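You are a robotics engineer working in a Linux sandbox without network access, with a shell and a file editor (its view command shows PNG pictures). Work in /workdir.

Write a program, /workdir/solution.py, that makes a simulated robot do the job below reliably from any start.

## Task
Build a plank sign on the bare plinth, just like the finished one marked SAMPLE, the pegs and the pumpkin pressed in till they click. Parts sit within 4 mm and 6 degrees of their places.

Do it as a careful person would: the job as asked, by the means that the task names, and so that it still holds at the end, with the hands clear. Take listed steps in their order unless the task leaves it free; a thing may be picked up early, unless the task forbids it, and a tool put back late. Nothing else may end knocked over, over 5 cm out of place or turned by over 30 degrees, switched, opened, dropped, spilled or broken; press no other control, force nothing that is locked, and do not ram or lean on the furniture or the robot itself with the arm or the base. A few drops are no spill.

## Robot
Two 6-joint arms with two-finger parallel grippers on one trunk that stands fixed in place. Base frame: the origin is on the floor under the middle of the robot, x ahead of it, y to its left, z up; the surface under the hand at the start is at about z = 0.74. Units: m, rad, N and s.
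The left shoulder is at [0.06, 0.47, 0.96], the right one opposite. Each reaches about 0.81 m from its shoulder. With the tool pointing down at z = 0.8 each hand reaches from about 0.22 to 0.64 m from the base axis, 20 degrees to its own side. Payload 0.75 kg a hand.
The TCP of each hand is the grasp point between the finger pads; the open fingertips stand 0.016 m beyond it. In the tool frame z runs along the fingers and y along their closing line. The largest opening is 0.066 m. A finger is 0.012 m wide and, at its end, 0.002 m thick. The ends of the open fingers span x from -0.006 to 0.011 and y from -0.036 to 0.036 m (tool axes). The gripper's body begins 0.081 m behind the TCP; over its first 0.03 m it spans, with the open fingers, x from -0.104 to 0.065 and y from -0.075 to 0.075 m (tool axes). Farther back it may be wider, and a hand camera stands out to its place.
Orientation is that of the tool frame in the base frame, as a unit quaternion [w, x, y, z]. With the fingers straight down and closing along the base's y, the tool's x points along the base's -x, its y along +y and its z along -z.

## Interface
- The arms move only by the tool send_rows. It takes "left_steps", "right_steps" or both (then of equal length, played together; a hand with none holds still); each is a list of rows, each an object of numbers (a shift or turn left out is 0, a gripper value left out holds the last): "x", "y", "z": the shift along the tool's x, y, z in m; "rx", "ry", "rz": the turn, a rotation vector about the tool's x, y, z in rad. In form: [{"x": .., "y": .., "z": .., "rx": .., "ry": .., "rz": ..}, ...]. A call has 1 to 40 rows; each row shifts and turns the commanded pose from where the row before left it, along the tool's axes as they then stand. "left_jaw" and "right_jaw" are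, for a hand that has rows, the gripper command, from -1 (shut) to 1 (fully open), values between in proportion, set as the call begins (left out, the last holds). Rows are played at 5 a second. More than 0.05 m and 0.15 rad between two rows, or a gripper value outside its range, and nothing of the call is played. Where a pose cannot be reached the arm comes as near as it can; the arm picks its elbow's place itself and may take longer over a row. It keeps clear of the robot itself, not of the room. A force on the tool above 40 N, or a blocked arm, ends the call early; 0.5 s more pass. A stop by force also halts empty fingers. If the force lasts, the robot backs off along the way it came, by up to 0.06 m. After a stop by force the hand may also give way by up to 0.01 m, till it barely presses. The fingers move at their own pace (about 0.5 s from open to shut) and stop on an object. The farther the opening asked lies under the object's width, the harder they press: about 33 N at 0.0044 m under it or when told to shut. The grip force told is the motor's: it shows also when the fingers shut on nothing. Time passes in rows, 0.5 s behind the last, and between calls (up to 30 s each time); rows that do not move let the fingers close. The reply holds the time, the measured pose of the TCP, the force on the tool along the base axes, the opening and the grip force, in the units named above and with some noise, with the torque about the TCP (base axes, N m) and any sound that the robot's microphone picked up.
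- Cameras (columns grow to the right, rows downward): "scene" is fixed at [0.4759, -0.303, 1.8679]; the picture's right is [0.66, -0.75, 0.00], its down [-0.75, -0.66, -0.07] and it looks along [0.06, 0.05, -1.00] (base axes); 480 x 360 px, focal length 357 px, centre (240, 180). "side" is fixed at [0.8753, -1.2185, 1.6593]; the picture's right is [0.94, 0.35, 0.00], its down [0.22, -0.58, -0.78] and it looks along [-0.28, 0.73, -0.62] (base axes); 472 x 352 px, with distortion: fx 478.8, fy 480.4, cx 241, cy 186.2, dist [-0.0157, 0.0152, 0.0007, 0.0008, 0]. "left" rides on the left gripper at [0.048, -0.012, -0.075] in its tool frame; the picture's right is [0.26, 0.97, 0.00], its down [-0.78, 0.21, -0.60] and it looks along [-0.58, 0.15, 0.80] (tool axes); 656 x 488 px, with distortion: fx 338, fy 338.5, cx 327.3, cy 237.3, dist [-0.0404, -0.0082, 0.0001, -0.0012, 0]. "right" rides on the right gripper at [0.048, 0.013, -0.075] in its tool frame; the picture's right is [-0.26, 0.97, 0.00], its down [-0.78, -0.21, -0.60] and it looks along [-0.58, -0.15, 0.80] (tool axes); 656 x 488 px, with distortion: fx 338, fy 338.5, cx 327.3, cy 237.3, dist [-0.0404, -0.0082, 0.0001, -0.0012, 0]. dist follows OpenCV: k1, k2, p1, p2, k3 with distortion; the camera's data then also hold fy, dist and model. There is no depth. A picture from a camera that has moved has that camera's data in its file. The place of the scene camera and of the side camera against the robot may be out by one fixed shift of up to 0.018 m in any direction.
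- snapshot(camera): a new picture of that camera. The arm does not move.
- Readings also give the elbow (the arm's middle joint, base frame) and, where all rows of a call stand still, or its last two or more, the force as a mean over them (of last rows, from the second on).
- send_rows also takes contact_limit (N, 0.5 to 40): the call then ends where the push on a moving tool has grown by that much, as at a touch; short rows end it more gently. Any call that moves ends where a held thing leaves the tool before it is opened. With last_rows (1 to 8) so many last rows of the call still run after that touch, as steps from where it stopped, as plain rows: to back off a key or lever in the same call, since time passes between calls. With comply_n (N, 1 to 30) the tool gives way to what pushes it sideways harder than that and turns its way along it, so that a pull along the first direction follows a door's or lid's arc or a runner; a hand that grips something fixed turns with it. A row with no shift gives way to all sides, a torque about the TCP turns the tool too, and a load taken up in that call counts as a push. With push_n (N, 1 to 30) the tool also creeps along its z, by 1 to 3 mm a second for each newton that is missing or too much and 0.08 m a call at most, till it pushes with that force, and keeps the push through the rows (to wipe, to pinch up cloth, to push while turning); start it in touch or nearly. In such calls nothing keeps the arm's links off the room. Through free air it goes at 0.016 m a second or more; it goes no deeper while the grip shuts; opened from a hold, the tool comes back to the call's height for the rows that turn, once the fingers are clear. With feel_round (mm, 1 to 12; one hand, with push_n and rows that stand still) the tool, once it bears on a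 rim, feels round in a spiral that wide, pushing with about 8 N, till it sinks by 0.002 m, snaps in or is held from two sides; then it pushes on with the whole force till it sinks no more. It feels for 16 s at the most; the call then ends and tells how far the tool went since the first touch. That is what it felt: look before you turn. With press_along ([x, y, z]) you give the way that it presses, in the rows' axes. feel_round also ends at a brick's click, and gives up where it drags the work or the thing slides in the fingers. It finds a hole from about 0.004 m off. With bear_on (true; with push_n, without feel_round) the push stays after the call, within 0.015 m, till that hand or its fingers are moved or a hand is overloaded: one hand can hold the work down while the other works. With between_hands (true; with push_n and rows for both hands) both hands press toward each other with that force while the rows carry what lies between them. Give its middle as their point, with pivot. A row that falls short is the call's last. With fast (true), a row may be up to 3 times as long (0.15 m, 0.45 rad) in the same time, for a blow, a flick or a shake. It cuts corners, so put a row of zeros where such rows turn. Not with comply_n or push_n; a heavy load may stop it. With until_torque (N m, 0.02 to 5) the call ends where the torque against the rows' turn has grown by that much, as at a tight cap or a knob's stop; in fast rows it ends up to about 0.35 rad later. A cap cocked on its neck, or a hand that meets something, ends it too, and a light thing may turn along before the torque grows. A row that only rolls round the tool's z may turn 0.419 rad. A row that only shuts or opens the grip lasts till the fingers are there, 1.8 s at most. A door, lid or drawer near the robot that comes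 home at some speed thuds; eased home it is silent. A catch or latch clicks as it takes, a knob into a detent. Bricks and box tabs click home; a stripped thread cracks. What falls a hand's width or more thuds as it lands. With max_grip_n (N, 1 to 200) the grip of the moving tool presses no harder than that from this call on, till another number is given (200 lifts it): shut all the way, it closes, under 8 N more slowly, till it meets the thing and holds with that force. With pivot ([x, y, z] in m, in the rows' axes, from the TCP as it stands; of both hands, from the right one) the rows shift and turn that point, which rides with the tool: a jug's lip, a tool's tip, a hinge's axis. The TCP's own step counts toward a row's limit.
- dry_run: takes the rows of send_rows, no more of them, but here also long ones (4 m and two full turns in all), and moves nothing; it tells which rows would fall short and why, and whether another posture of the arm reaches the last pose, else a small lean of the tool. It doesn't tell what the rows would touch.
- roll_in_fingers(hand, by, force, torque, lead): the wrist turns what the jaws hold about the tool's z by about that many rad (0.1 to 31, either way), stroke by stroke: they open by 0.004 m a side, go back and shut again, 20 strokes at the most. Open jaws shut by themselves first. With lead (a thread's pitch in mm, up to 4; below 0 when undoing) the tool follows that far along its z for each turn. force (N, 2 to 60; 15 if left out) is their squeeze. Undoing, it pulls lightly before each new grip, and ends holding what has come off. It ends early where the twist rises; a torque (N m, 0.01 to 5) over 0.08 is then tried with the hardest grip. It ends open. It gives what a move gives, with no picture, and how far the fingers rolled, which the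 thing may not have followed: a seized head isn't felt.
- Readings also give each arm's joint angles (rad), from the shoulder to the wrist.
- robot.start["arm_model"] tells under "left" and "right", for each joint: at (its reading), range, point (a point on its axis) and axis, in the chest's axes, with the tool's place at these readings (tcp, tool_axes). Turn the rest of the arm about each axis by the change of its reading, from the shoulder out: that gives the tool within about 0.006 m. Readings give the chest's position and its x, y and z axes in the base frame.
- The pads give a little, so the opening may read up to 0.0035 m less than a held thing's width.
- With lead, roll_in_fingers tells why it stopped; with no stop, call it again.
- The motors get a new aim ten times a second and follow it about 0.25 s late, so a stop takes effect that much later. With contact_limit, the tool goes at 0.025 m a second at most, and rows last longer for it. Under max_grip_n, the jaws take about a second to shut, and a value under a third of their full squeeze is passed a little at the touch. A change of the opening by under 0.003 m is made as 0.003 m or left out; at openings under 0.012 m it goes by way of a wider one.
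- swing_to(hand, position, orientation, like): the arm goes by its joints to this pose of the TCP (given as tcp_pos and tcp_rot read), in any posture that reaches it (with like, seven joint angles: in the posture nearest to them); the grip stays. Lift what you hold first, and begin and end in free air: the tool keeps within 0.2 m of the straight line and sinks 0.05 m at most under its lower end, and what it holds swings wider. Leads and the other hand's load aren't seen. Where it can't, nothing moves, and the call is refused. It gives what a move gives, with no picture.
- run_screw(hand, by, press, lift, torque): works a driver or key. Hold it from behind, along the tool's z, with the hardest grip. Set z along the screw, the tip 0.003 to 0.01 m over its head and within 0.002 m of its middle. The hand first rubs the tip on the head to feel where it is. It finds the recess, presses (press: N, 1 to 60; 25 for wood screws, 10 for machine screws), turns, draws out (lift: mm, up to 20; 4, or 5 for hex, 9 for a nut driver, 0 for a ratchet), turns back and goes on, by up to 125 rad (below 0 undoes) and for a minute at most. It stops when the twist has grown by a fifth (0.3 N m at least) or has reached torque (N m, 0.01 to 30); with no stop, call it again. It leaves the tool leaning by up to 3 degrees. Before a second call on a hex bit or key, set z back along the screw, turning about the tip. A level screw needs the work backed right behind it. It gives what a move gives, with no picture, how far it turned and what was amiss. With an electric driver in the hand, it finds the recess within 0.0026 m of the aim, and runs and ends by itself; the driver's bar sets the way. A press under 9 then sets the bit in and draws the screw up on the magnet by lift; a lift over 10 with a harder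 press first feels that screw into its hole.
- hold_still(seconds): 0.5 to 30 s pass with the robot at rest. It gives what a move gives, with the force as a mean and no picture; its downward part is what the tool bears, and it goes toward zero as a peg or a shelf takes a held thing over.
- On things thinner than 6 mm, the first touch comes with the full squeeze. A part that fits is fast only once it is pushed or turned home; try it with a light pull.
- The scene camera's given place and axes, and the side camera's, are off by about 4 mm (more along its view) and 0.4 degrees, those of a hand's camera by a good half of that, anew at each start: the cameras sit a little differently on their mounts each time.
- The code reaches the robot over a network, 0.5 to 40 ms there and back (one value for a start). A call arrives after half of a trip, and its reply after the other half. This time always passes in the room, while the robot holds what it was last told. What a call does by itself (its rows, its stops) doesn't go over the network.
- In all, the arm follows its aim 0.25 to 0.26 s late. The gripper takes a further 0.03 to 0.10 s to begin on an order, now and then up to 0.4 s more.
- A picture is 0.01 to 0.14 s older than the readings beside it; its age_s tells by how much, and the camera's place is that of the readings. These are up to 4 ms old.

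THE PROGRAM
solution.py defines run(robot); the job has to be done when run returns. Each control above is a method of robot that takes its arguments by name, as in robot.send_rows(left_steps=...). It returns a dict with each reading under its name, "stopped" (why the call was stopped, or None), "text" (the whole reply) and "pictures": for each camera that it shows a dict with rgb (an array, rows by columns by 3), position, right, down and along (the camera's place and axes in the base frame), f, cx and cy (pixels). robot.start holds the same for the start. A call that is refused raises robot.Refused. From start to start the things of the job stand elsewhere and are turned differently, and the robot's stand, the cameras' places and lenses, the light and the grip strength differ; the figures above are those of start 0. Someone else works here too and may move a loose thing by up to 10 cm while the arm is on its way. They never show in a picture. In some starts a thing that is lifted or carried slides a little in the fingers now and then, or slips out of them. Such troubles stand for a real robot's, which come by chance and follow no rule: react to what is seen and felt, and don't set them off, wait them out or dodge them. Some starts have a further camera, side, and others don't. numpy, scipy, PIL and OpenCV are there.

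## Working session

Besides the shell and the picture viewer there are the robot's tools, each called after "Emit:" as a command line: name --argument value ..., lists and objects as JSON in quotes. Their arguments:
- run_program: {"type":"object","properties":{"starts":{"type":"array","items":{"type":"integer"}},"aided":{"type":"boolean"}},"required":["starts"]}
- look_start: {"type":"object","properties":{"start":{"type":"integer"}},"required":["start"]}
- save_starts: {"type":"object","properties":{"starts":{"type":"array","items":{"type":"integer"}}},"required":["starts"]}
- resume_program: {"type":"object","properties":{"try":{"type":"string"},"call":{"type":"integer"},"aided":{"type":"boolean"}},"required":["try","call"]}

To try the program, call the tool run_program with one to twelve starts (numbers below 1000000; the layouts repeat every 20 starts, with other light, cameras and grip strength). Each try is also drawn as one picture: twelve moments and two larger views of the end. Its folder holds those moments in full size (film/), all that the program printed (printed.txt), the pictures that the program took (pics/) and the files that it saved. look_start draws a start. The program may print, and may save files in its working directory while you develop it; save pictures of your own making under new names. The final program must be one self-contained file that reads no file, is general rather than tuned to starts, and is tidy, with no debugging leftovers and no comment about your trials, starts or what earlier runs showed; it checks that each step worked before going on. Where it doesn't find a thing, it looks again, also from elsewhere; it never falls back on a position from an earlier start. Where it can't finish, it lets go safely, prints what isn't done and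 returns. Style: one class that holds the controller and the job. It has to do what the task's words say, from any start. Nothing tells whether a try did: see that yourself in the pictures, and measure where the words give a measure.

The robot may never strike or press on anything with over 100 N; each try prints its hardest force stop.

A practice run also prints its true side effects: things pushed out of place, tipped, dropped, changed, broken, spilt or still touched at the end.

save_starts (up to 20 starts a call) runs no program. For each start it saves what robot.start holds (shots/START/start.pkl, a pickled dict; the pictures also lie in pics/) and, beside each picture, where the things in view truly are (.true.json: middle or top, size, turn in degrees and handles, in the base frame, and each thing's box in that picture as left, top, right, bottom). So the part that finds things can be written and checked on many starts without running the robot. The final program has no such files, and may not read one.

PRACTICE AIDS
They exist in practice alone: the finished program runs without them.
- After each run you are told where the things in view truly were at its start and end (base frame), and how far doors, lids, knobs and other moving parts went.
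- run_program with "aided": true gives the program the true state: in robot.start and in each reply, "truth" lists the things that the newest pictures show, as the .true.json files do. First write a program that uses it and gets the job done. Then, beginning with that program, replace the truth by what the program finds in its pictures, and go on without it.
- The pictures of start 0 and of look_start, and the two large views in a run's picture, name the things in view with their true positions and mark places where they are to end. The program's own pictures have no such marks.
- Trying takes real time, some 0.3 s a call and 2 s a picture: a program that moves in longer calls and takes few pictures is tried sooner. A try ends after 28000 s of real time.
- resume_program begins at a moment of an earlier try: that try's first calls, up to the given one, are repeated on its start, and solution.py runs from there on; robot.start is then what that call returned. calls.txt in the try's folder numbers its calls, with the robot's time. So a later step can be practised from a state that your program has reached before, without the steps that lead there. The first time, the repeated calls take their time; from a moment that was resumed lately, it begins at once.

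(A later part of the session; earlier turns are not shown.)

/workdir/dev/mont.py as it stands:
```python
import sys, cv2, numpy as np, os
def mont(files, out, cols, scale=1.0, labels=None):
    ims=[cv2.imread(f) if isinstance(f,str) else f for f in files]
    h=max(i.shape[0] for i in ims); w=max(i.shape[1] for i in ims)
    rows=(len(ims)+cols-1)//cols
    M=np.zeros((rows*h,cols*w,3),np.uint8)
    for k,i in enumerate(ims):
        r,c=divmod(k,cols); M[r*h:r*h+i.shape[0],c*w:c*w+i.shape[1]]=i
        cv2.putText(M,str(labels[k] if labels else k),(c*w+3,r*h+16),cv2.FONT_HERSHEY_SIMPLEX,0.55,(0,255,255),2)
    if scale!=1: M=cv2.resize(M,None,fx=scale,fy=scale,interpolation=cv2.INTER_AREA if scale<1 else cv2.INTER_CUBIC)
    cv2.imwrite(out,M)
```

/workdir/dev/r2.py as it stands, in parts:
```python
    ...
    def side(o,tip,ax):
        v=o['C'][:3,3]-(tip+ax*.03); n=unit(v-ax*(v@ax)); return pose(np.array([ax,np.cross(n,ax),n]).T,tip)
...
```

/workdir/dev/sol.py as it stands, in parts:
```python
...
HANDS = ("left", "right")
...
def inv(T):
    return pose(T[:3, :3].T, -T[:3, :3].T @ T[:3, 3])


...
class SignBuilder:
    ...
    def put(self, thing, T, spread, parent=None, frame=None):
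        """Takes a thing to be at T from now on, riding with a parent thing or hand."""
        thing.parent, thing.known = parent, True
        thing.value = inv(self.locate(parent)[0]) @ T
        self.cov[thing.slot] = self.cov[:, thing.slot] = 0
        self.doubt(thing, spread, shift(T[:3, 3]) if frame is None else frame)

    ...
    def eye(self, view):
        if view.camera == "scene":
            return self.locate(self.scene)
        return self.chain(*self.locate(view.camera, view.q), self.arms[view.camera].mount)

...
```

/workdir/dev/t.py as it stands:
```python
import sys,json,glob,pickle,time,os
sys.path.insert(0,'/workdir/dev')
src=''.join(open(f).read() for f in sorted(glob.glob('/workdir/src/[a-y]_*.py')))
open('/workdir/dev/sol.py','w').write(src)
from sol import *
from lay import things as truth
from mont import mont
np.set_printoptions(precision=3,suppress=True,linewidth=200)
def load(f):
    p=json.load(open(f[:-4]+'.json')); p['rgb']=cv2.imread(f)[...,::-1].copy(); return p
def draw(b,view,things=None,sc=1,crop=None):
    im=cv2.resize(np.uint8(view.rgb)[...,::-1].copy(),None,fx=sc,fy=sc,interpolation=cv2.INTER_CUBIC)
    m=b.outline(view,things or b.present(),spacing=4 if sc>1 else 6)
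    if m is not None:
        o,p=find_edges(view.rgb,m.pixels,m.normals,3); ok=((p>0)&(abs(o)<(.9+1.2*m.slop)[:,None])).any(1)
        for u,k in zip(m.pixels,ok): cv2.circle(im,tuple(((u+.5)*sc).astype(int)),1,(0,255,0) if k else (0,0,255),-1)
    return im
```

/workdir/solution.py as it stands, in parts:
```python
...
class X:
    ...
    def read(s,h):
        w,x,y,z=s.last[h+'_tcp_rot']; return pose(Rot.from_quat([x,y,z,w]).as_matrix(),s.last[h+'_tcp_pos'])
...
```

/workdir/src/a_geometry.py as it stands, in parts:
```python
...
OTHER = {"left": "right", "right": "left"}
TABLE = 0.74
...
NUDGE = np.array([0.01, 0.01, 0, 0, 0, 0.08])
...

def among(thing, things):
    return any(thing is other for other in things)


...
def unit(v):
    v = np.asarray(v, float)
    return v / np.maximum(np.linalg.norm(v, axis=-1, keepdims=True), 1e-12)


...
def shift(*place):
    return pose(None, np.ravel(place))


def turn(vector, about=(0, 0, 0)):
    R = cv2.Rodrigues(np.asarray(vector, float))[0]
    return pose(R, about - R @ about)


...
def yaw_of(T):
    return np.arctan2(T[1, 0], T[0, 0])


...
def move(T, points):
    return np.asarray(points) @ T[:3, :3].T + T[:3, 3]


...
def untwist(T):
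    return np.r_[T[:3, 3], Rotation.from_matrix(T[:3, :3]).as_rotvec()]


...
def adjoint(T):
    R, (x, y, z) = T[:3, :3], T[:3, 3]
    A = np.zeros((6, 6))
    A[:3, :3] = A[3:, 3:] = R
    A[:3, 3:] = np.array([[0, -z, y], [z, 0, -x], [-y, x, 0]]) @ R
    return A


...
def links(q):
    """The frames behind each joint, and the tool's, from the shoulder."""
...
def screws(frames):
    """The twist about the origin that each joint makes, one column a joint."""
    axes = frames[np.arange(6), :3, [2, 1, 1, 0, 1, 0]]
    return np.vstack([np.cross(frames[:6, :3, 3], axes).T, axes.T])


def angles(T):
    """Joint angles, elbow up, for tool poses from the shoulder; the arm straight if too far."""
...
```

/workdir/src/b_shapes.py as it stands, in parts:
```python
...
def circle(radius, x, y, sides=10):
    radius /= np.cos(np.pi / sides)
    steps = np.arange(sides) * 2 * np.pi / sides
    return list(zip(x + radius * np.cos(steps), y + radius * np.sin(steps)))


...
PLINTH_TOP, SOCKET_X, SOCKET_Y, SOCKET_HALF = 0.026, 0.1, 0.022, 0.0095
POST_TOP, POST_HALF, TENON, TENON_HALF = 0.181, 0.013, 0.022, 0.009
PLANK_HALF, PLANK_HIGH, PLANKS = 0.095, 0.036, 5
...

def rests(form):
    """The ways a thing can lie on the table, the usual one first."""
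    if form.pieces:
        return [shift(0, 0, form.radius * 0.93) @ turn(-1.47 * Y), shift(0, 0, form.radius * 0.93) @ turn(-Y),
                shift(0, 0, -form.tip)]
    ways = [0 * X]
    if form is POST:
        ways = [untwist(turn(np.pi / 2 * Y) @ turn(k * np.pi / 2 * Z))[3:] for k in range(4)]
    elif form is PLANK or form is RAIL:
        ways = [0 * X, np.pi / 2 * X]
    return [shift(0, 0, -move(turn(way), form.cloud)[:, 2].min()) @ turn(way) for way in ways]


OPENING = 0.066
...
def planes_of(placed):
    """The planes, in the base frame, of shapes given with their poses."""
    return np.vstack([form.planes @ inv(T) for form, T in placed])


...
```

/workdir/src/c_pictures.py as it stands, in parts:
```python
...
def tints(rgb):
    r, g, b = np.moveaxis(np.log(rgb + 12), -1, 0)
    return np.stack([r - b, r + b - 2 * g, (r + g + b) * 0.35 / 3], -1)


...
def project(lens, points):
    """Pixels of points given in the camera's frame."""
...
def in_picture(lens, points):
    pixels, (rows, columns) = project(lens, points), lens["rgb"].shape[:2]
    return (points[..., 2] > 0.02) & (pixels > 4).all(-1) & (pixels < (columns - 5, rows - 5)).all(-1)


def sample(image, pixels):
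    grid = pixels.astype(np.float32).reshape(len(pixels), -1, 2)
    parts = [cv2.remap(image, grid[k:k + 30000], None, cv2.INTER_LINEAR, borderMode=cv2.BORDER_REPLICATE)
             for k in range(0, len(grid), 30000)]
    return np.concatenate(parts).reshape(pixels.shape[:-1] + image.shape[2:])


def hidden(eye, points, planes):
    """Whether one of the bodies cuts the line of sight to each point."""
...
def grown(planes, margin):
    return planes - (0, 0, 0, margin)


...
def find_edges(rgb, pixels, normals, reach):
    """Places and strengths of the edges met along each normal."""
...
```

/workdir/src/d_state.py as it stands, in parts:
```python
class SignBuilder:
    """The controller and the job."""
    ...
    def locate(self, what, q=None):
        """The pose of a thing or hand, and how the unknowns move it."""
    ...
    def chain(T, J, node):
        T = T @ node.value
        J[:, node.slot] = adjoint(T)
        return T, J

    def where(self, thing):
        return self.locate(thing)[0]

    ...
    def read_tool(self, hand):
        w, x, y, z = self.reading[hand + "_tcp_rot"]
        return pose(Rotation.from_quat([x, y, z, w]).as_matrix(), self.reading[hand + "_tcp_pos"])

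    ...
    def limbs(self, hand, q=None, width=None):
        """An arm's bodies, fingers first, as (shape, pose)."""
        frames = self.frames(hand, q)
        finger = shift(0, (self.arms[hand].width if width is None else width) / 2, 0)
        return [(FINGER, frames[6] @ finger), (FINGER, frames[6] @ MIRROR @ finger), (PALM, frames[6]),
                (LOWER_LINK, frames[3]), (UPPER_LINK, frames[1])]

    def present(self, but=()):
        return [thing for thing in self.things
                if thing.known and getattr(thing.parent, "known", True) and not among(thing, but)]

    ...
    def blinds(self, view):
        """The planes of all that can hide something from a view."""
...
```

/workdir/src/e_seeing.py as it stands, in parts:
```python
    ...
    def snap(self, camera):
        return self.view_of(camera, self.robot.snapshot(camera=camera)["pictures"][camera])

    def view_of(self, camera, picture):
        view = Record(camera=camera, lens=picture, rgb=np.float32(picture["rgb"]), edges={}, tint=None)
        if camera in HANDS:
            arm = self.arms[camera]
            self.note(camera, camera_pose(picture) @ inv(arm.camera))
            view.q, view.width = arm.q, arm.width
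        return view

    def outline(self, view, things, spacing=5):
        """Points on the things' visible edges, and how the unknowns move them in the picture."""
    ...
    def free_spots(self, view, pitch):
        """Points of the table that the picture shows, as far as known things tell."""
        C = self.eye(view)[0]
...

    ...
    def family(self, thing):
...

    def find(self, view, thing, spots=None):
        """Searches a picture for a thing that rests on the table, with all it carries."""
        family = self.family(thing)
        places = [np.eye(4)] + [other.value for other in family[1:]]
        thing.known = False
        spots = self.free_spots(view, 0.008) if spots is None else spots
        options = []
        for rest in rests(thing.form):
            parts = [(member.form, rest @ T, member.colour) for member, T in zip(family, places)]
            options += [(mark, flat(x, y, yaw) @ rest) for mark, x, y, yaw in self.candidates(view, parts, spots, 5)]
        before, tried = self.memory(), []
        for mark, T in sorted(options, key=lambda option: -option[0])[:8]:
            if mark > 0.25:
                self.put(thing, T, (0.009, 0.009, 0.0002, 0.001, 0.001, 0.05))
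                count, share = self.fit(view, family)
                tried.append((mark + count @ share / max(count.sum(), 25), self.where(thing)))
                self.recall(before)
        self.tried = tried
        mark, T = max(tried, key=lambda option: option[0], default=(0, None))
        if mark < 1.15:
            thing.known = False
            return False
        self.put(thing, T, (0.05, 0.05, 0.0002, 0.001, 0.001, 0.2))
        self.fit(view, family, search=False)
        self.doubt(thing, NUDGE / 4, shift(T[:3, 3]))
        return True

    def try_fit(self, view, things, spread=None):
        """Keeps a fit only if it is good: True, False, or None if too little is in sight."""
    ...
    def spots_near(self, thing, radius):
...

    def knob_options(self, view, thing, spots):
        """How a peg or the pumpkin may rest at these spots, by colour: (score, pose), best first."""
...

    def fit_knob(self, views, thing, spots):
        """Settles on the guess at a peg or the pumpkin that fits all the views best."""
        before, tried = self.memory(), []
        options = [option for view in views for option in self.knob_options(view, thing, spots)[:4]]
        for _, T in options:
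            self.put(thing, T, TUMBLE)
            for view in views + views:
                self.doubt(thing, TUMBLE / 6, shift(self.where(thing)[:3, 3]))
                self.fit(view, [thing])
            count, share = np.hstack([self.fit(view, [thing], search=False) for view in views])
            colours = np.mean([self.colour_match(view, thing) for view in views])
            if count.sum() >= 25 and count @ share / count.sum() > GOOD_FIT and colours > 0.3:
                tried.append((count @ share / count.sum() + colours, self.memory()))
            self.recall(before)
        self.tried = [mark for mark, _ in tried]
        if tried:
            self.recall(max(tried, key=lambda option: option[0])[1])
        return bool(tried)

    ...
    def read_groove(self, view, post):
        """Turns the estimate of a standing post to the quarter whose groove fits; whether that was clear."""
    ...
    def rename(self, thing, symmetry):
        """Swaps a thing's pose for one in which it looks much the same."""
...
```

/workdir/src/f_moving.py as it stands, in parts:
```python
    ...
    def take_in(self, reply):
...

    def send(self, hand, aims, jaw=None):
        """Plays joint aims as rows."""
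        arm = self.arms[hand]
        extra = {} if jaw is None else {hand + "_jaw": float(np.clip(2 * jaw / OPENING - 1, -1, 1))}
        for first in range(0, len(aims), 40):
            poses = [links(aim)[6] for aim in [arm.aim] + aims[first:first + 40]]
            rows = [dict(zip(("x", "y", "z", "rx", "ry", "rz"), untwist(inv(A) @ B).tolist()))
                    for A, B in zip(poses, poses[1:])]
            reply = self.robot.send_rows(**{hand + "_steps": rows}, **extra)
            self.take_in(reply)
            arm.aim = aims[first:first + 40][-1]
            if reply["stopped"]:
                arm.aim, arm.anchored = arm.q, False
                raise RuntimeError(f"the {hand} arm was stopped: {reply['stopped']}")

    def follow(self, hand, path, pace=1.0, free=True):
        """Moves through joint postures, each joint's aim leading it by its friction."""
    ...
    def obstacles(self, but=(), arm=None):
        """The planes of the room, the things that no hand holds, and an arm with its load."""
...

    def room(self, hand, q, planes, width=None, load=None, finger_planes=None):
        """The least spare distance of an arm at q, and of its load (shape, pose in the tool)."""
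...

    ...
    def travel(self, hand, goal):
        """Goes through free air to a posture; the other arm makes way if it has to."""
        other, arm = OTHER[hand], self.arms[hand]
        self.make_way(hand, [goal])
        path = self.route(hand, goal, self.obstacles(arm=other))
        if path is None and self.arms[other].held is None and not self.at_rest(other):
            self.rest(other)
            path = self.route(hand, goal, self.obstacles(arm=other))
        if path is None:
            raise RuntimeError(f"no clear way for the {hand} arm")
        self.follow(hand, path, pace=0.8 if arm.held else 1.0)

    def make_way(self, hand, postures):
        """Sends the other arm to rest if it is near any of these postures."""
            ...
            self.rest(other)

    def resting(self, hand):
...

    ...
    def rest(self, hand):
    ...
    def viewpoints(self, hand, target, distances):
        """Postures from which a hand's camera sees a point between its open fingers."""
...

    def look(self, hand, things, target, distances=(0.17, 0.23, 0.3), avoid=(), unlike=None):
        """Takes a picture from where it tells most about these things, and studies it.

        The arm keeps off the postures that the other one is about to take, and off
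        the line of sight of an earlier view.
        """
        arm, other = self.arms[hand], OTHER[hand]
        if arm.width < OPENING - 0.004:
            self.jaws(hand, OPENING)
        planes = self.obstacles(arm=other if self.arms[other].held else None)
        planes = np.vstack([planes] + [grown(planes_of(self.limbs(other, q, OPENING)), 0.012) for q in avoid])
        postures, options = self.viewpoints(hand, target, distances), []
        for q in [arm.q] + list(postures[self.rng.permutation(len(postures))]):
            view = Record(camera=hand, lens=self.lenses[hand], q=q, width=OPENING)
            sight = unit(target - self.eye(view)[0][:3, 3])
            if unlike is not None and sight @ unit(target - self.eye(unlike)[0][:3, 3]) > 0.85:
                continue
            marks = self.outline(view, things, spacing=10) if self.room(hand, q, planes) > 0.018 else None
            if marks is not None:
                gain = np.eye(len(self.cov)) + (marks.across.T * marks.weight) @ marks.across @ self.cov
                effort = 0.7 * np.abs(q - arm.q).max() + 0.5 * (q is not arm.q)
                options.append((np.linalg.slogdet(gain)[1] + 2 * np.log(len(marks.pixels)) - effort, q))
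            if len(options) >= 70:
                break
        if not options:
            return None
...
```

View /workdir/dev/a.png

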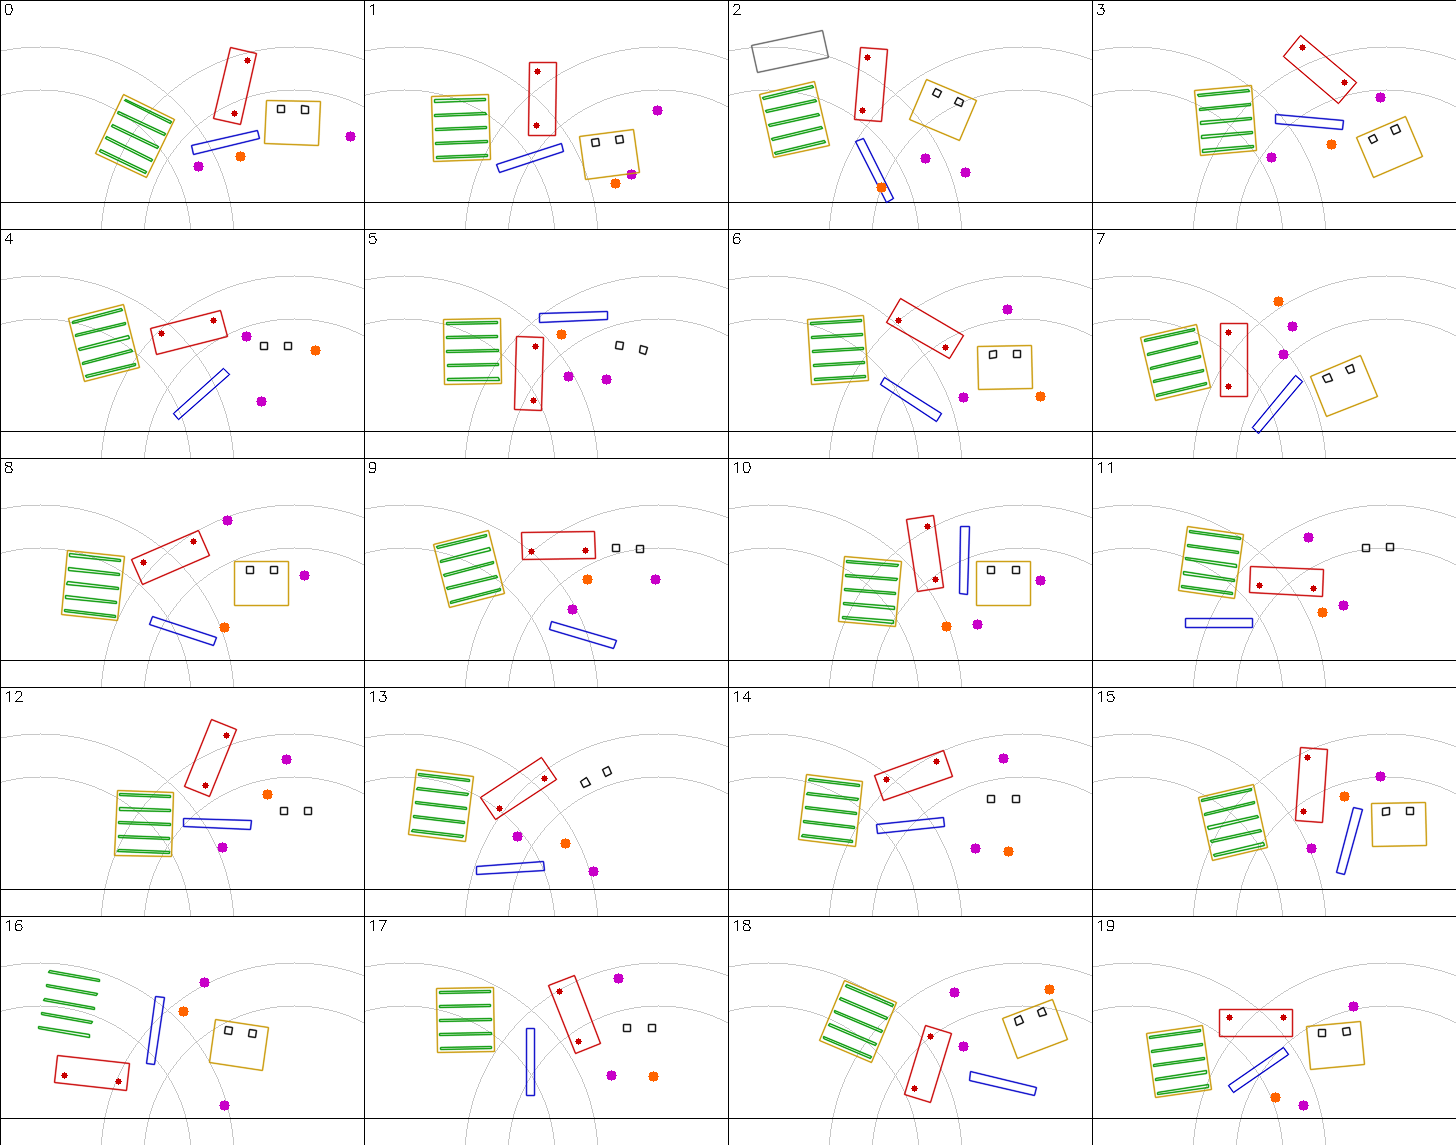

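```bash
cd /workdir && cat dev/lag.py | head -30; cat > dev/stiff.py <<'E'
from t import *
R=[]
for run in('004_start0','005_start0','006_start7','006_start8','007_start4'):
    D=pickle.load(open(f'runs/{run}/log.pkl','rb')); b=SignBuilder(Record(start=D['start']))
    for h in HANDS:
        A=[]
        for e in D['log']:
            if e['name']!='send_rows': continue
            b.reading=e['reply']; sh=b.arms[h].shoulder
            q=angles(inv(sh)@b.read_tool(h)); aim=angles(inv(sh)@e['cmd'][h]); F=links(q)
            J=adjoint(shift(-F[6][:3,3]))@screws(F)
            tau=J.T@np.r_[e['reply'][h+'_force'],e['reply'][h+'_wrist_torque']]
            if not A or abs(A[-1][0]-(aim-q)).max()>1e-3: A.append((aim-q,tau))
        A=np.array(A)
        if len(A)>8:
            print(run,h,len(A),' '.join('%6.1f(%.2f)'%(-np.polyfit(A[:,0,j],A[:,1,j],1)[0],np.corrcoef(A[:,0,j],A[:,1,j])[0,1]) for j in range(6)), A[:,1].std(0))
E
python dev/stiff.py
```

```text
import sys; sys.path.insert(0,'dev')
from v0 import *
np.set_printoptions(precision=2,suppress=True,linewidth=200)
def rd(r,h):
    w,x,y,z=r[h+'_tcp_rot']; return pose(Rot.from_quat([x,y,z,w]).as_matrix(),r[h+'_tcp_pos'])
def grav(a,q):
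    R=rz(q[0]); e=R@ry(q[1]+a.off)@[0,0,a.l1]; R2=R@ry(q[1]+q[2]-np.pi/2); w=e+R2[:,0]*.3
    T=a.fk(q); c=w+T[:3,2]*.09-T[:3,0]*.01; R3=R2@rx(q[3])
    ms=[(.9,e*.65),(.9,e+R2[:,0]*.19),(.75,c)]
    tq=lambda ax,p,m:sum(np.cross(x-p,[0,0,-9.81*k])@ax for k,x in m)
    return np.array([0,tq(R[:,1],0*e,ms),tq(R[:,1],e,ms[1:]),tq(R2[:,0],w,ms[2:]),tq(R3[:,1],w,ms[2:]),tq(T[:3,2],w,ms[2:])])
for run in('004_start0','006_start7','006_start8'):
    D=pickle.load(open(f'runs/{run}/log.pkl','rb')); st=D['start']
    for h in('left','right'):
        a=Arm(st['arm_model'][h],np.array([0,0,.96])); prev=a.canon(st[h+'_joint angles']); rows=[]; fx=[]
        for e in D['log']:
            q=a.canon(e['reply'][h+'_joint angles']); dq=q-prev; prev=q
            if abs(dq).max()<.02: continue
            c=a.ik(e['cmd'][h]); E=inv(a.fk(q))@rd(e['reply'],h); fx.append(np.r_[E[:3,3],logr(E[:3,:3])])
            if c is not None: rows.append((c-q,dq,grav(a,q)))
        if len(rows)<12: continue
        print(run,h,len(rows),'sh',a.sh*1e3,'l3',round(a.l3,4),'fix',np.mean(fx,0)*1e3,np.std(fx,0)*1e3)
        L,Q,G=map(np.array,zip(*rows))
        for j in range(6):
            k=(abs(Q[:,j])>.03)&(abs(L[:,j])<.08); s=np.sign(Q[k,j]); g=G[k,j]
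            A=np.c_[s*0+1,g,s,s*abs(g)]; x=np.linalg.solve(A.T@A+np.diag([0,.3,0,.1]),A.T@L[k,j]*1e3)
            print('   j',j,'n',k.sum(),'c,g,s,s|g|',x,'res %.1f'%np.std(L[k,j]*1e3-A@x),'g range',g.min().round(2),g.max().round(2))
004_start0 left 15  -25.5(0.34)  -46.6(0.82)  336.4(-0.78)   -1.0(0.06)   76.8(-0.13)    0.4(-0.11) [0.279 0.55  2.751 0.174 1.704 0.037]
004_start0 right 23    9.0(-0.11)   45.3(-0.46)  221.2(-0.59)   -8.8(0.41)  -41.3(0.12)   -1.3(0.31) [0.316 1.701 3.335 0.155 2.069 0.033]
005_start0 left 15  -16.5(0.28)   29.0(-0.35)   48.3(-0.10)   13.6(-0.63)   76.0(-0.37)   -1.3(0.32) [0.214 0.741 2.435 0.145 1.38  0.024]
005_start0 right 25  171.1(-0.96)   20.4(-0.26)    4.1(-0.02)   44.1(-0.76)    8.5(-0.08)    3.8(-0.28) [1.179 1.881 3.54  0.406 2.817 0.03 ]
006_start7 left 63    2.6(-0.06)   -9.9(0.18)  234.9(-0.56)    6.4(-0.41)  109.4(-0.24)    0.6(-0.17) [0.452 0.916 3.41  0.176 2.456 0.043]
006_start7 right 67   -2.3(0.08)  -24.5(0.61)  282.9(-0.76)   14.1(-0.49)   28.4(-0.06)    0.3(-0.08) [0.291 0.747 3.414 0.198 2.241 0.035]
006_start8 left 70    2.5(-0.06)  -17.2(0.27)  125.2(-0.33)    1.9(-0.18)  160.3(-0.40)   -0.5(0.20) [0.455 1.009 3.408 0.186 2.487 0.041]
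006_start8 right 70    6.8(-0.14)  -24.5(0.54)  163.9(-0.42)    9.0(-0.38)  128.6(-0.36)    1.4(-0.35) [0.381 0.683 3.254 0.207 2.196 0.03 ]
007_start4 left 149   21.7(-0.14)   35.4(-0.60)  106.5(-0.36)   21.1(-0.44) -116.1(0.45)    4.6(-0.32) [0.5   1.183 2.098 0.251 1.635 0.055]
007_start4 right 185   -2.2(0.01)   24.8(-0.49)  107.3(-0.38)    1.6(-0.09)   -3.5(0.04)   -0.1(0.04) [0.533 1.93  2.187 0.272 1.738 0.06 ]
```

```bash
cd /workdir && python - <<'E'
import re
p='src/e_seeing.py'; s=open(p).read()
s=s.replace("        self.tried = tried\n","").replace("        self.tried = [mark for mark, _ in tried]\n","")
open(p,'w').write(s)
p='src/a_geometry.py'; s=open(p).read()
s=s.replace('''def among(thing, things):''','''class Trouble(Exception):
    """A step didn't work."""


def among(thing, things):''')
open(p,'w').write(s)
p='src/f_moving.py'; s=open(p).read()
s=s.replace("RuntimeError","Trouble")
s=s.replace('''    def look(self, hand, things, target, distances=(0.17, 0.23, 0.3), avoid=(), unlike=None):''','''    def scatter(self, hand, q, thing):
        """How unsure the tool's place is against a thing's."""
        T, J = self.locate(hand, q)
        J = (adjoint(shift(-T[:3, 3])) @ (J - self.locate(thing)[1]))[:3]
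        return np.sqrt(np.linalg.eigvalsh(J @ self.cov @ J.T)[-1])

    def look(self, hand, things, target, distances=(0.17, 0.23, 0.3), avoid=(), unlike=None):''')
s=s.replace('''        for q in [arm.q] + list(postures[self.rng.permutation(len(postures))]):''','''        margin = 0.018 + min(0.04, 2 * self.scatter(hand, arm.q, self.plinth))
        for q in [arm.q] + list(postures[self.rng.permutation(len(postures))]):''')
s=s.replace("self.room(hand, q, planes) > 0.018 else None","self.room(hand, q, planes) > margin else None")
open(p,'w').write(s)
E
cat > src/g_survey.py <<'E'

    # ------------------------------------------------------------ finding things

    def middle(self, thing):
        return move(self.where(thing), (thing.form.cloud.min(0) + thing.form.cloud.max(0)) / 2)

    def nearer_hand(self, place):
        return min(HANDS, key=lambda hand: np.linalg.norm(place - self.arms[hand].shoulder[:3, 3]))

    def overview(self):
        """A scene picture with the arms out of the way."""
        for hand in HANDS:
            if self.arms[hand].held is None:
                self.rest(hand)
        return self.snap("scene")

    def sweeps(self):
        """Hand pictures of the whole table, for what the scene picture doesn't show."""
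        for x, y in ((0.35, -0.45), (0.6, -0.45), (0.35, -0.15), (0.6, -0.15), (0.35, 0.15), (0.65, 0.25)):
            target = np.array([x, y, TABLE])
            hand = self.nearer_hand(target)
            planes = self.obstacles()
            postures = [q for q in self.viewpoints(hand, target, (0.38,)) if self.room(hand, q, planes) > 0.06]
            if postures and self.arms[hand].held is None:
                self.travel(hand, min(postures, key=strain))
                yield self.study(self.snap(hand))

    def search(self, thing, overview):
        """Finds a thing on the table, first in the scene picture and then from nearer by."""
        find = self.find_knob if thing.form.pieces else self.find
        if not any(find(view, thing) for view in itertools.chain([overview], self.sweeps())):
            raise Trouble(f"the {thing.name} is nowhere to be seen")

    def find_knob(self, view, thing, spots=None):
        """Searches a picture for a peg or the pumpkin, and looks at likely places from two sides."""
        thing.known = False
        spots, options = self.free_spots(view, 0.006) if spots is None else spots, []
        for other in self.present():
            if other.form.pieces:
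                spots = spots[np.linalg.norm(spots[:, :2] - self.where(other)[:2, 3], axis=1) > other.form.radius + 0.008]
        for _, T in self.knob_options(view, thing, spots):
            if all(np.linalg.norm(T[:2, 3] - U[:2, 3]) > 0.04 for U in options):
                options.append(T)
        for T in options[:3]:
            hand, around = self.nearer_hand(T[:3, 3]), []
            self.put(thing, T, (0.01, 0.01, 0.005, 0.5, 0.5, 0.5))
            for _ in range(2):
                q = self.best_view(hand, [thing], T[:3, 3], (0.2, 0.26), unlike=around[-1] if around else None)
                if q is not None:
                    self.travel(hand, q)
                    thing.known = False
                    around.append(self.study(self.snap(hand)))
                    thing.known = True
            spots, thing.known = self.spots_near(thing, 0.042), False
            if around and self.fit_knob(around, thing, spots):
                return True
            thing.known = False
        return False

    def confirm(self, thing, hand=None, views=1):
        """Looks at a thing till it has fitted so many pictures; the last of them, or None."""
        view, hand = None, hand or self.nearer_hand(self.middle(thing))
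        for _ in range(views + 1):
            view = self.look(hand, self.family(thing), self.middle(thing), unlike=view)
            views -= bool(view and thing.fits)
            if not views:
                return view
        return None

    def survey(self):
        """Finds all things, learns the arms' errors and reads the sample."""
        first = [self.view_of(hand, self.lenses[hand]) for hand in HANDS]
        for hand in HANDS:
            self.follow(hand, [self.resting(hand)])
        overview = self.overview()
        large = (self.sample, self.post_rack, self.plank_rack, self.plinth, self.rail)
        missing = [thing for thing in large if not self.find(overview, thing)]
        for view in first:
            self.study(view)
        for thing in missing:
            self.search(thing, overview)
        if self.where(self.plank_rack)[0, 1] < 0:
            self.rename(self.plank_rack, turn(np.pi * Z))
        for hand, rack in zip(HANDS, (self.plank_rack, self.post_rack)):
            view = None
            for thing in (rack, self.plinth, rack, self.rail):
                view = self.look(hand, self.present(but=[self.sample]), self.middle(thing), (0.28, 0.35), unlike=view)
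            if hand == "left":
                self.sort_planks()
                self.rest(hand)
        for post in self.posts:
            self.find_groove(post)
        self.study(overview)
        for thing in [self.pumpkin] + self.pegs:
            self.search(thing, overview)

    def find_groove(self, post):
        view, top = None, move(self.where(post), (POST_TOP - 0.02) * Z)
        for _ in range(4):
            view = self.look(self.nearer_hand(top), [post], top, (0.17, 0.22), unlike=view)
            if view and post.fits and self.read_groove(view, post):
                return
        raise Trouble("a post's groove can't be made out")

    def paint(self, view, T):
        """The ground colour of the front of a plank at T, or None if too little of it shows."""
        C = self.eye(view)[0]
        points = move(T, list(itertools.product(np.linspace(-0.08, 0.08, 33), [-0.0052], np.linspace(0.01, 0.032, 6))))
        points = points[in_picture(view.lens, move(inv(C), points)) & ~hidden(C[:3, 3], points, self.blinds(view))]
        if len(points) < 50 or unit(C[:3, 3] - T[:3, 3]) @ T[:3, 1] > -0.25:
            return None
        seen = tints(sample(view.rgb, project(view.lens, move(inv(C), points))))
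        likes = (np.linalg.norm(seen[:, None] - seen, axis=2) < 0.15).sum(1)
        return seen[likes.argmax()]

    def paints(self, thing, slots):
        """The ground colours of planks at these places in a thing, from as many views as it takes."""
        found = [None] * len(slots)
        for _ in range(4):
            T = self.where(thing)
            target = move(T, np.mean([slot[:3, 3] for slot, paint in zip(slots, found) if paint is None], 0) + 0.018 * Z)
            hand = self.nearer_hand(target)
            q = self.best_view(hand, self.family(thing), target, (0.28, 0.36, 0.44), facing=-T[:3, 1])
            if q is None:
                break
            self.travel(hand, q)
            view = self.study(self.snap(hand))
            if thing is self.sample:
                thing.fits = self.try_fit(view, [thing], NUDGE / 2)
            for k, slot in enumerate(slots):
                if thing.fits and found[k] is None:
                    found[k] = self.paint(view, self.where(thing) @ slot)
            if all(paint is not None for paint in found):
                return np.array(found)
        raise Trouble(f"the colours on the {thing.name} can't be made out")

    def sort_planks(self):
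        """Puts the planks in the order of the sample's, from the bottom up."""
        wanted = self.paints(self.sample, [plank_place(k) for k in range(PLANKS)])
        racked = self.paints(self.plank_rack, [plank.value for plank in self.planks])
        apart = (wanted - wanted.mean(0))[:, None] - (racked - racked.mean(0))
        self.planks = [self.planks[k] for k in linear_sum_assignment((apart ** 2).sum(2))[1]]
        self.dbg_paints = wanted, racked
E
python - <<'E'
p='/workdir/src/f_moving.py'; s=open(p).read()
i=s.index("    def look(self")
s=s[:i]+'''    def best_view(self, hand, things, target, distances, avoid=(), unlike=None, facing=None):
        """The posture whose picture would tell most about these things, or None.

        It keeps off the postures that the other arm is about to take and off the
        line of sight of an earlier view, and may have to face a given side.
        """
        arm, other = self.arms[hand], OTHER[hand]
        planes = self.obstacles(arm=other if self.arms[other].held else None)
        planes = np.vstack([planes] + [grown(planes_of(self.limbs(other, q, OPENING)), 0.012) for q in avoid])
        postures, options = self.viewpoints(hand, target, distances), []
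        margin = 0.018 + min(0.04, 2 * self.scatter(hand, arm.q, self.plinth))
        for q in [arm.q] + list(postures[self.rng.permutation(len(postures))]):
            view = Record(camera=hand, lens=self.lenses[hand], q=q, width=OPENING)
            sight = unit(target - self.eye(view)[0][:3, 3])
            if unlike is not None and sight @ unit(target - self.eye(unlike)[0][:3, 3]) > 0.85:
                continue
            if facing is not None and sight @ facing > -0.45 or self.room(hand, q, planes, OPENING) < margin:
                continue
            marks = self.outline(view, things, spacing=10)
            if marks is not None:
                gain = np.eye(len(self.cov)) + (marks.across.T * marks.weight) @ marks.across @ self.cov
                effort = 0.7 * np.abs(q - arm.q).max() + 0.5 * (q is not arm.q)
                options.append((np.linalg.slogdet(gain)[1] + 2 * np.log(len(marks.pixels)) - effort, q))
            if len(options) >= 50:
                break
        return max(options, key=lambda option: option[0], default=(0, None))[1]

    def look(self, hand, things, target, distances=(0.17, 0.23, 0.3), **wishes):
        """Takes a picture from the best viewpoint and studies it."""
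        q = self.best_view(hand, things, target, distances, **wishes)
        if q is None:
            return None
        self.travel(hand, q)
        return self.study(self.snap(hand))
'''
s=s.replace('''        other, arm = OTHER[hand], self.arms[hand]
        self.make_way(hand, [goal])
''','''        other, arm = OTHER[hand], self.arms[hand]
        if np.abs(goal - arm.q).max() < 0.005:
            return
        self.make_way(hand, [goal])
''')
open(p,'w').write(s)
p='/workdir/src/b_shapes.py'; s=open(p).read()
s=s.replace('''


def rests(form):''','''

def plank_place(level):
    return shift(0, SOCKET_Y, PLINTH_TOP + level * PLANK_HIGH)


def rests(form):''')
s=s.replace("\n\n\n\ndef","\n\n\ndef")
open(p,'w').write(s)
E
cat > dev/dbg.py <<'E'


# ================================================================ development only
import time as _time, pickle as _pickle, io as _io, traceback as _tb, os as _os
np.set_printoptions(precision=3, suppress=True, linewidth=200)
_FORMS = {k: v for k, v in list(globals().items()) if isinstance(v, Record) and hasattr(v, 'cloud')}
_LOG = []


def L(*a):
    _LOG.append(' '.join(('%.3f' % x) if isinstance(x, (float, np.floating)) else str(x) for x in a))


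class _P(_pickle.Pickler):
    def persistent_id(self, o):
        if isinstance(o, Record):
            return next((k for k, v in _FORMS.items() if v is o), None)


class _U(_pickle.Unpickler):
    def persistent_load(self, k):
        return _FORMS[k]


class Spy:
    def __init__(s, robot):
        s.r, s.start, s.Refused, s.n, s.truth, s.t = robot, robot.start, robot.Refused, 0, {}, 0

    def __getattr__(s, name):
        def call(**k):
            s.n += 1
            r = getattr(s.r, name)(**k)
            s.t = r.get('time_s', s.t)
            if r.get('truth'): s.truth = r['truth']
            if r.get('stopped'): L('   STOP', s.n, r['stopped'])
            if 'sound' in r.get('text', '') or 'click' in r.get('text', '') or 'thud' in r.get('text', ''):
                L('   SOUND', s.n, [l for l in r['text'].split('\n') if 'sound' in l or 'click' in l or 'thud' in l], [k for k in r if 'sound' in k or 'hear' in k])
            return r
        return call


def mm(v): return np.round(np.asarray(v) * 1e3, 1)
def err(A, B):
    d = untwist(inv(A) @ B); return '%s mm %s deg' % (mm(d[:3]), np.round(np.degrees(d[3:]), 1))


class Debug(SignBuilder):
    def __init__(self, robot, state=None):
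        if state is None:
            super().__init__(Spy(robot))
        else:
            self.robot = Spy(robot); d = _U(open(state, 'rb')).load(); self.robot.n = d.pop('_n'); vars(self).update(d)
            self.take_in(robot.start)

    def save(self, name):
        d = {k: v for k, v in vars(self).items() if k != 'robot'}; d['_n'] = self.robot.n
        d['reading'] = {k: v for k, v in d['reading'].items() if k != 'pictures'}
        with open('ck_%03d_%s.pkl' % (self.robot.n, name), 'wb') as f: _P(f).dump(d)

    def draw(self, view, things=None):
        im = np.uint8(view.rgb)[..., ::-1].copy(); m = self.outline(view, things or self.present(), spacing=6)
        if m is not None:
            o, p = find_edges(view.rgb, m.pixels, m.normals, 3); ok = ((p > 0) & (abs(o) < (.9 + 1.2 * m.slop)[:, None])).any(1)
            for u, k in zip(m.pixels, ok): cv2.circle(im, tuple((u + .5).astype(int)), 1, (0, 255, 0) if k else (0, 0, 255), -1)
        cv2.imwrite('v%03d_%s.jpg' % (self.robot.n, view.camera), im)

    def study(self, view):
        C = self.eye(view)[0]
        if view.camera != 'scene' and KEEP: self.save('pre'); _pickle.dump((view.camera, view.lens), open('pic_%03d.pkl' % self.robot.n, 'wb'))
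        super().study(view)
        d = untwist(inv(C) @ self.eye(view)[0])
        L('  see', self.robot.n, view.camera, 'd %.1fmm %.1fdeg' % (np.linalg.norm(d[:3]) * 1e3, np.degrees(np.linalg.norm(d[3:]))),
          'ok:', sum(t.fits is True for t in self.present()), 'bad:', [t.name for t in self.present() if t.fits is False])
        self.draw(view)
        return view


KEEP = False


def traced(name, show=None):
    def f(self, *a, **k):
        t0, n0 = _time.process_time(), self.robot.n
        names = [getattr(x, 'name', x) for x in a if isinstance(x, str) or hasattr(x, 'name')]
        L('>', name, *names, '@%d t=%.0f' % (n0, self.robot.t))
        if name in CHECKPOINTS: self.save(name)
        try:
            r = getattr(SignBuilder, name)(self, *a, **k)
        except Exception as e:
            L('!', name, repr(e)); raise
        if show: L('<', name, show(self, r, *a), 'cpu %.1f' % (_time.process_time() - t0))
        return r
    if hasattr(SignBuilder, name): setattr(Debug, name, f)


CHECKPOINTS = ('mount', 'draw_near')
for _n in ('survey', 'search', 'sort_planks', 'find_groove', 'mount', 'draw_near', 'drag', 'park', 'pick', 'recover', 'release'):
    traced(_n)
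traced('find', lambda s, r, v, t, *a: (r, s.where(t)[:3, 3], round(np.degrees(yaw_of(s.where(t))))))
traced('fit_knob', lambda s, r, v, t, *a: (r, s.where(t)[:3, 3], s.where(t)[:3, 2]))


def guarded(robot, body, state=None):
    t0 = _time.time(); b = Debug(robot, state)
    try:
        body(b)
    except Exception:
        L(_tb.format_exc()); print(_tb.format_exc()[-600:])
    b.save('end')
    print('calls', b.robot.n, 'sim %.0f real %.0f cpu %.0f' % (b.robot.t, _time.time() - t0, _time.process_time()))
    open('log.txt', 'w').write('\n'.join(_LOG) + '\n')
E
cat > dev/build.sh <<'E'
#!/bin/bash
# build.sh [experiment.py] -> solution.py (debug build); without argument the final build
cd /workdir
if [ -n "$1" ]; then cat src/[a-y]_*.py dev/dbg.py "$1" > solution.py; else cat src/[a-z]_*.py > solution.py; fi
python -c "import ast;ast.parse(open('/workdir/solution.py').read())" && wc -l solution.py
E
chmod +x dev/build.sh
cat > dev/x1.py <<'E'

def run(robot):
    def body(b):
        b.survey()
        L(b.dbg_paints)
        L([np.round(p.value[1,3]/.052+2) for p in b.planks], [round(np.degrees(yaw_of(b.where(p)))) for p in b.posts])
        for h in HANDS: L(h, b.arms[h].offsets.value, mm(b.arms[h].lags))
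        L(_os.path.exists('/workdir/src'), _os.getcwd())
    guarded(robot, body)
E
dev/build.sh dev/x1.py; python dev/t.py
```

```text
1453 solution.py
```

Emit:
run_program --starts '[23,24]' --aided true

```text
start 23: the program ran to its end; ended at 139 s after 47 calls; force stops 0; side effects: none; picture: runs/010_start23/film.png
truly, at the start (base frame, m): bare sign plinth middle [0.693, -0.223, 0.753], turned -130.0 degrees; grooved post middle [0.435, -0.421, 0.856], turned -157.0 degrees; grooved post middle [0.47, -0.504, 0.856], turned -67.0 degrees; green plank middle [0.503, 0.124, 0.764], turned -85.0 degrees; orange plank middle [0.606, 0.133, 0.764], turned -85.0 degrees; white plank middle [0.399, 0.115, 0.764], turned -85.0 degrees; red plank middle [0.554, 0.128, 0.764], turned -85.0 degrees; yellow plank middle [0.451, 0.12, 0.764], turned -85.0 degrees; sign cap rail middle [0.498, -0.184, 0.748], turned -95.0 degrees; cream pumpkin peg middle [0.366, -0.045, 0.754], turned 124.0 degrees; cream pumpkin peg middle [0.588, -0.448, 0.754], turned -8.0 degrees; orange wooden pumpkin middle [0.416, -0.266, 0.762], turned -62.0 degrees; plank rack middle [0.503, 0.124, 0.746], turned -85.0 degrees
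truly, at the end (base frame, m): bare sign plinth middle [0.693, -0.223, 0.753], turned -130.0 degrees; grooved post middle [0.435, -0.421, 0.856], turned -157.0 degrees; grooved post middle [0.47, -0.504, 0.856], turned -67.0 degrees; green plank middle [0.503, 0.124, 0.764], turned -85.0 degrees; orange plank middle [0.606, 0.133, 0.764], turned -85.0 degrees; white plank middle [0.399, 0.115, 0.764], turned -85.0 degrees; red plank middle [0.554, 0.128, 0.764], turned -85.0 degrees; yellow plank middle [0.451, 0.12, 0.764], turned -85.0 degrees; sign cap rail middle [0.498, -0.184, 0.748], turned -95.0 degrees; cream pumpkin peg middle [0.366, -0.045, 0.754], turned 124.0 degrees; cream pumpkin peg middle [0.588, -0.448, 0.754], turned -8.0 degrees; orange wooden pumpkin middle [0.416, -0.266, 0.762], turned -62.0 degrees; post and peg rack middle [0.406, -0.482, 0.758], turned -67.0 degrees
calls 47 sim 139 real 198 cpu 27

start 24: the program ran to its end; ended at 201 s after 68 calls; force stops 0; side effects: none; picture: runs/010_start24/film.png
truly, at the start (base frame, m): bare sign plinth middle [0.567, -0.079, 0.753], turned -76.0 degrees; grooved post middle [0.516, -0.357, 0.856], turned -179.0 degrees; grooved post middle [0.518, -0.447, 0.856], turned -89.0 degrees; green plank middle [0.527, 0.235, 0.764], turned -76.0 degrees; orange plank middle [0.628, 0.26, 0.764], turned -76.0 degrees; white plank middle [0.426, 0.21, 0.764], turned -76.0 degrees; red plank middle [0.577, 0.248, 0.764], turned -76.0 degrees; yellow plank middle [0.476, 0.223, 0.764], turned -76.0 degrees; sign cap rail middle [0.339, -0.125, 0.748], turned 132.0 degrees; cream pumpkin peg middle [0.31, -0.349, 0.754], turned 20.0 degrees; cream pumpkin peg middle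 [0.55, -0.294, 0.754], turned 113.0 degrees; orange wooden pumpkin middle [0.501, -0.547, 0.762], turned 4.0 degrees; plank rack middle [0.527, 0.235, 0.746], turned -76.0 degrees; post and peg rack middle [0.467, -0.403, 0.758], turned -89.0 degrees
truly, at the end (base frame, m): bare sign plinth middle [0.567, -0.079, 0.753], turned -76.0 degrees; grooved post middle [0.516, -0.357, 0.856], turned -179.0 degrees; grooved post middle [0.518, -0.447, 0.856], turned -89.0 degrees; green plank middle [0.527, 0.235, 0.764], turned -76.0 degrees; orange plank middle [0.628, 0.26, 0.764], turned -76.0 degrees; white plank middle [0.426, 0.21, 0.764], turned -76.0 degrees; red plank middle [0.577, 0.248, 0.764], turned -76.0 degrees; yellow plank middle [0.476, 0.223, 0.764], turned -76.0 degrees; sign cap rail middle [0.339, -0.125, 0.748], turned 132.0 degrees; cream pumpkin peg middle [0.31, -0.349, 0.754], turned 20.0 degrees; cream pumpkin peg middle [0.55, -0.294, 0.754], turned 113.0 degrees; orange wooden pumpkin middle [0.501, -0.547, 0.762], turned 4.0 degrees; plank rack middle [0.527, 0.235, 0.746], turned -76.0 degrees; post and peg rack middle [0.467, -0.403, 0.758], turned -89.0 degrees; finished sample sign middle [0.788, 0.265, 0.867], turned -73.0 degrees
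calls 68 sim 201 real 281 cpu 45
```

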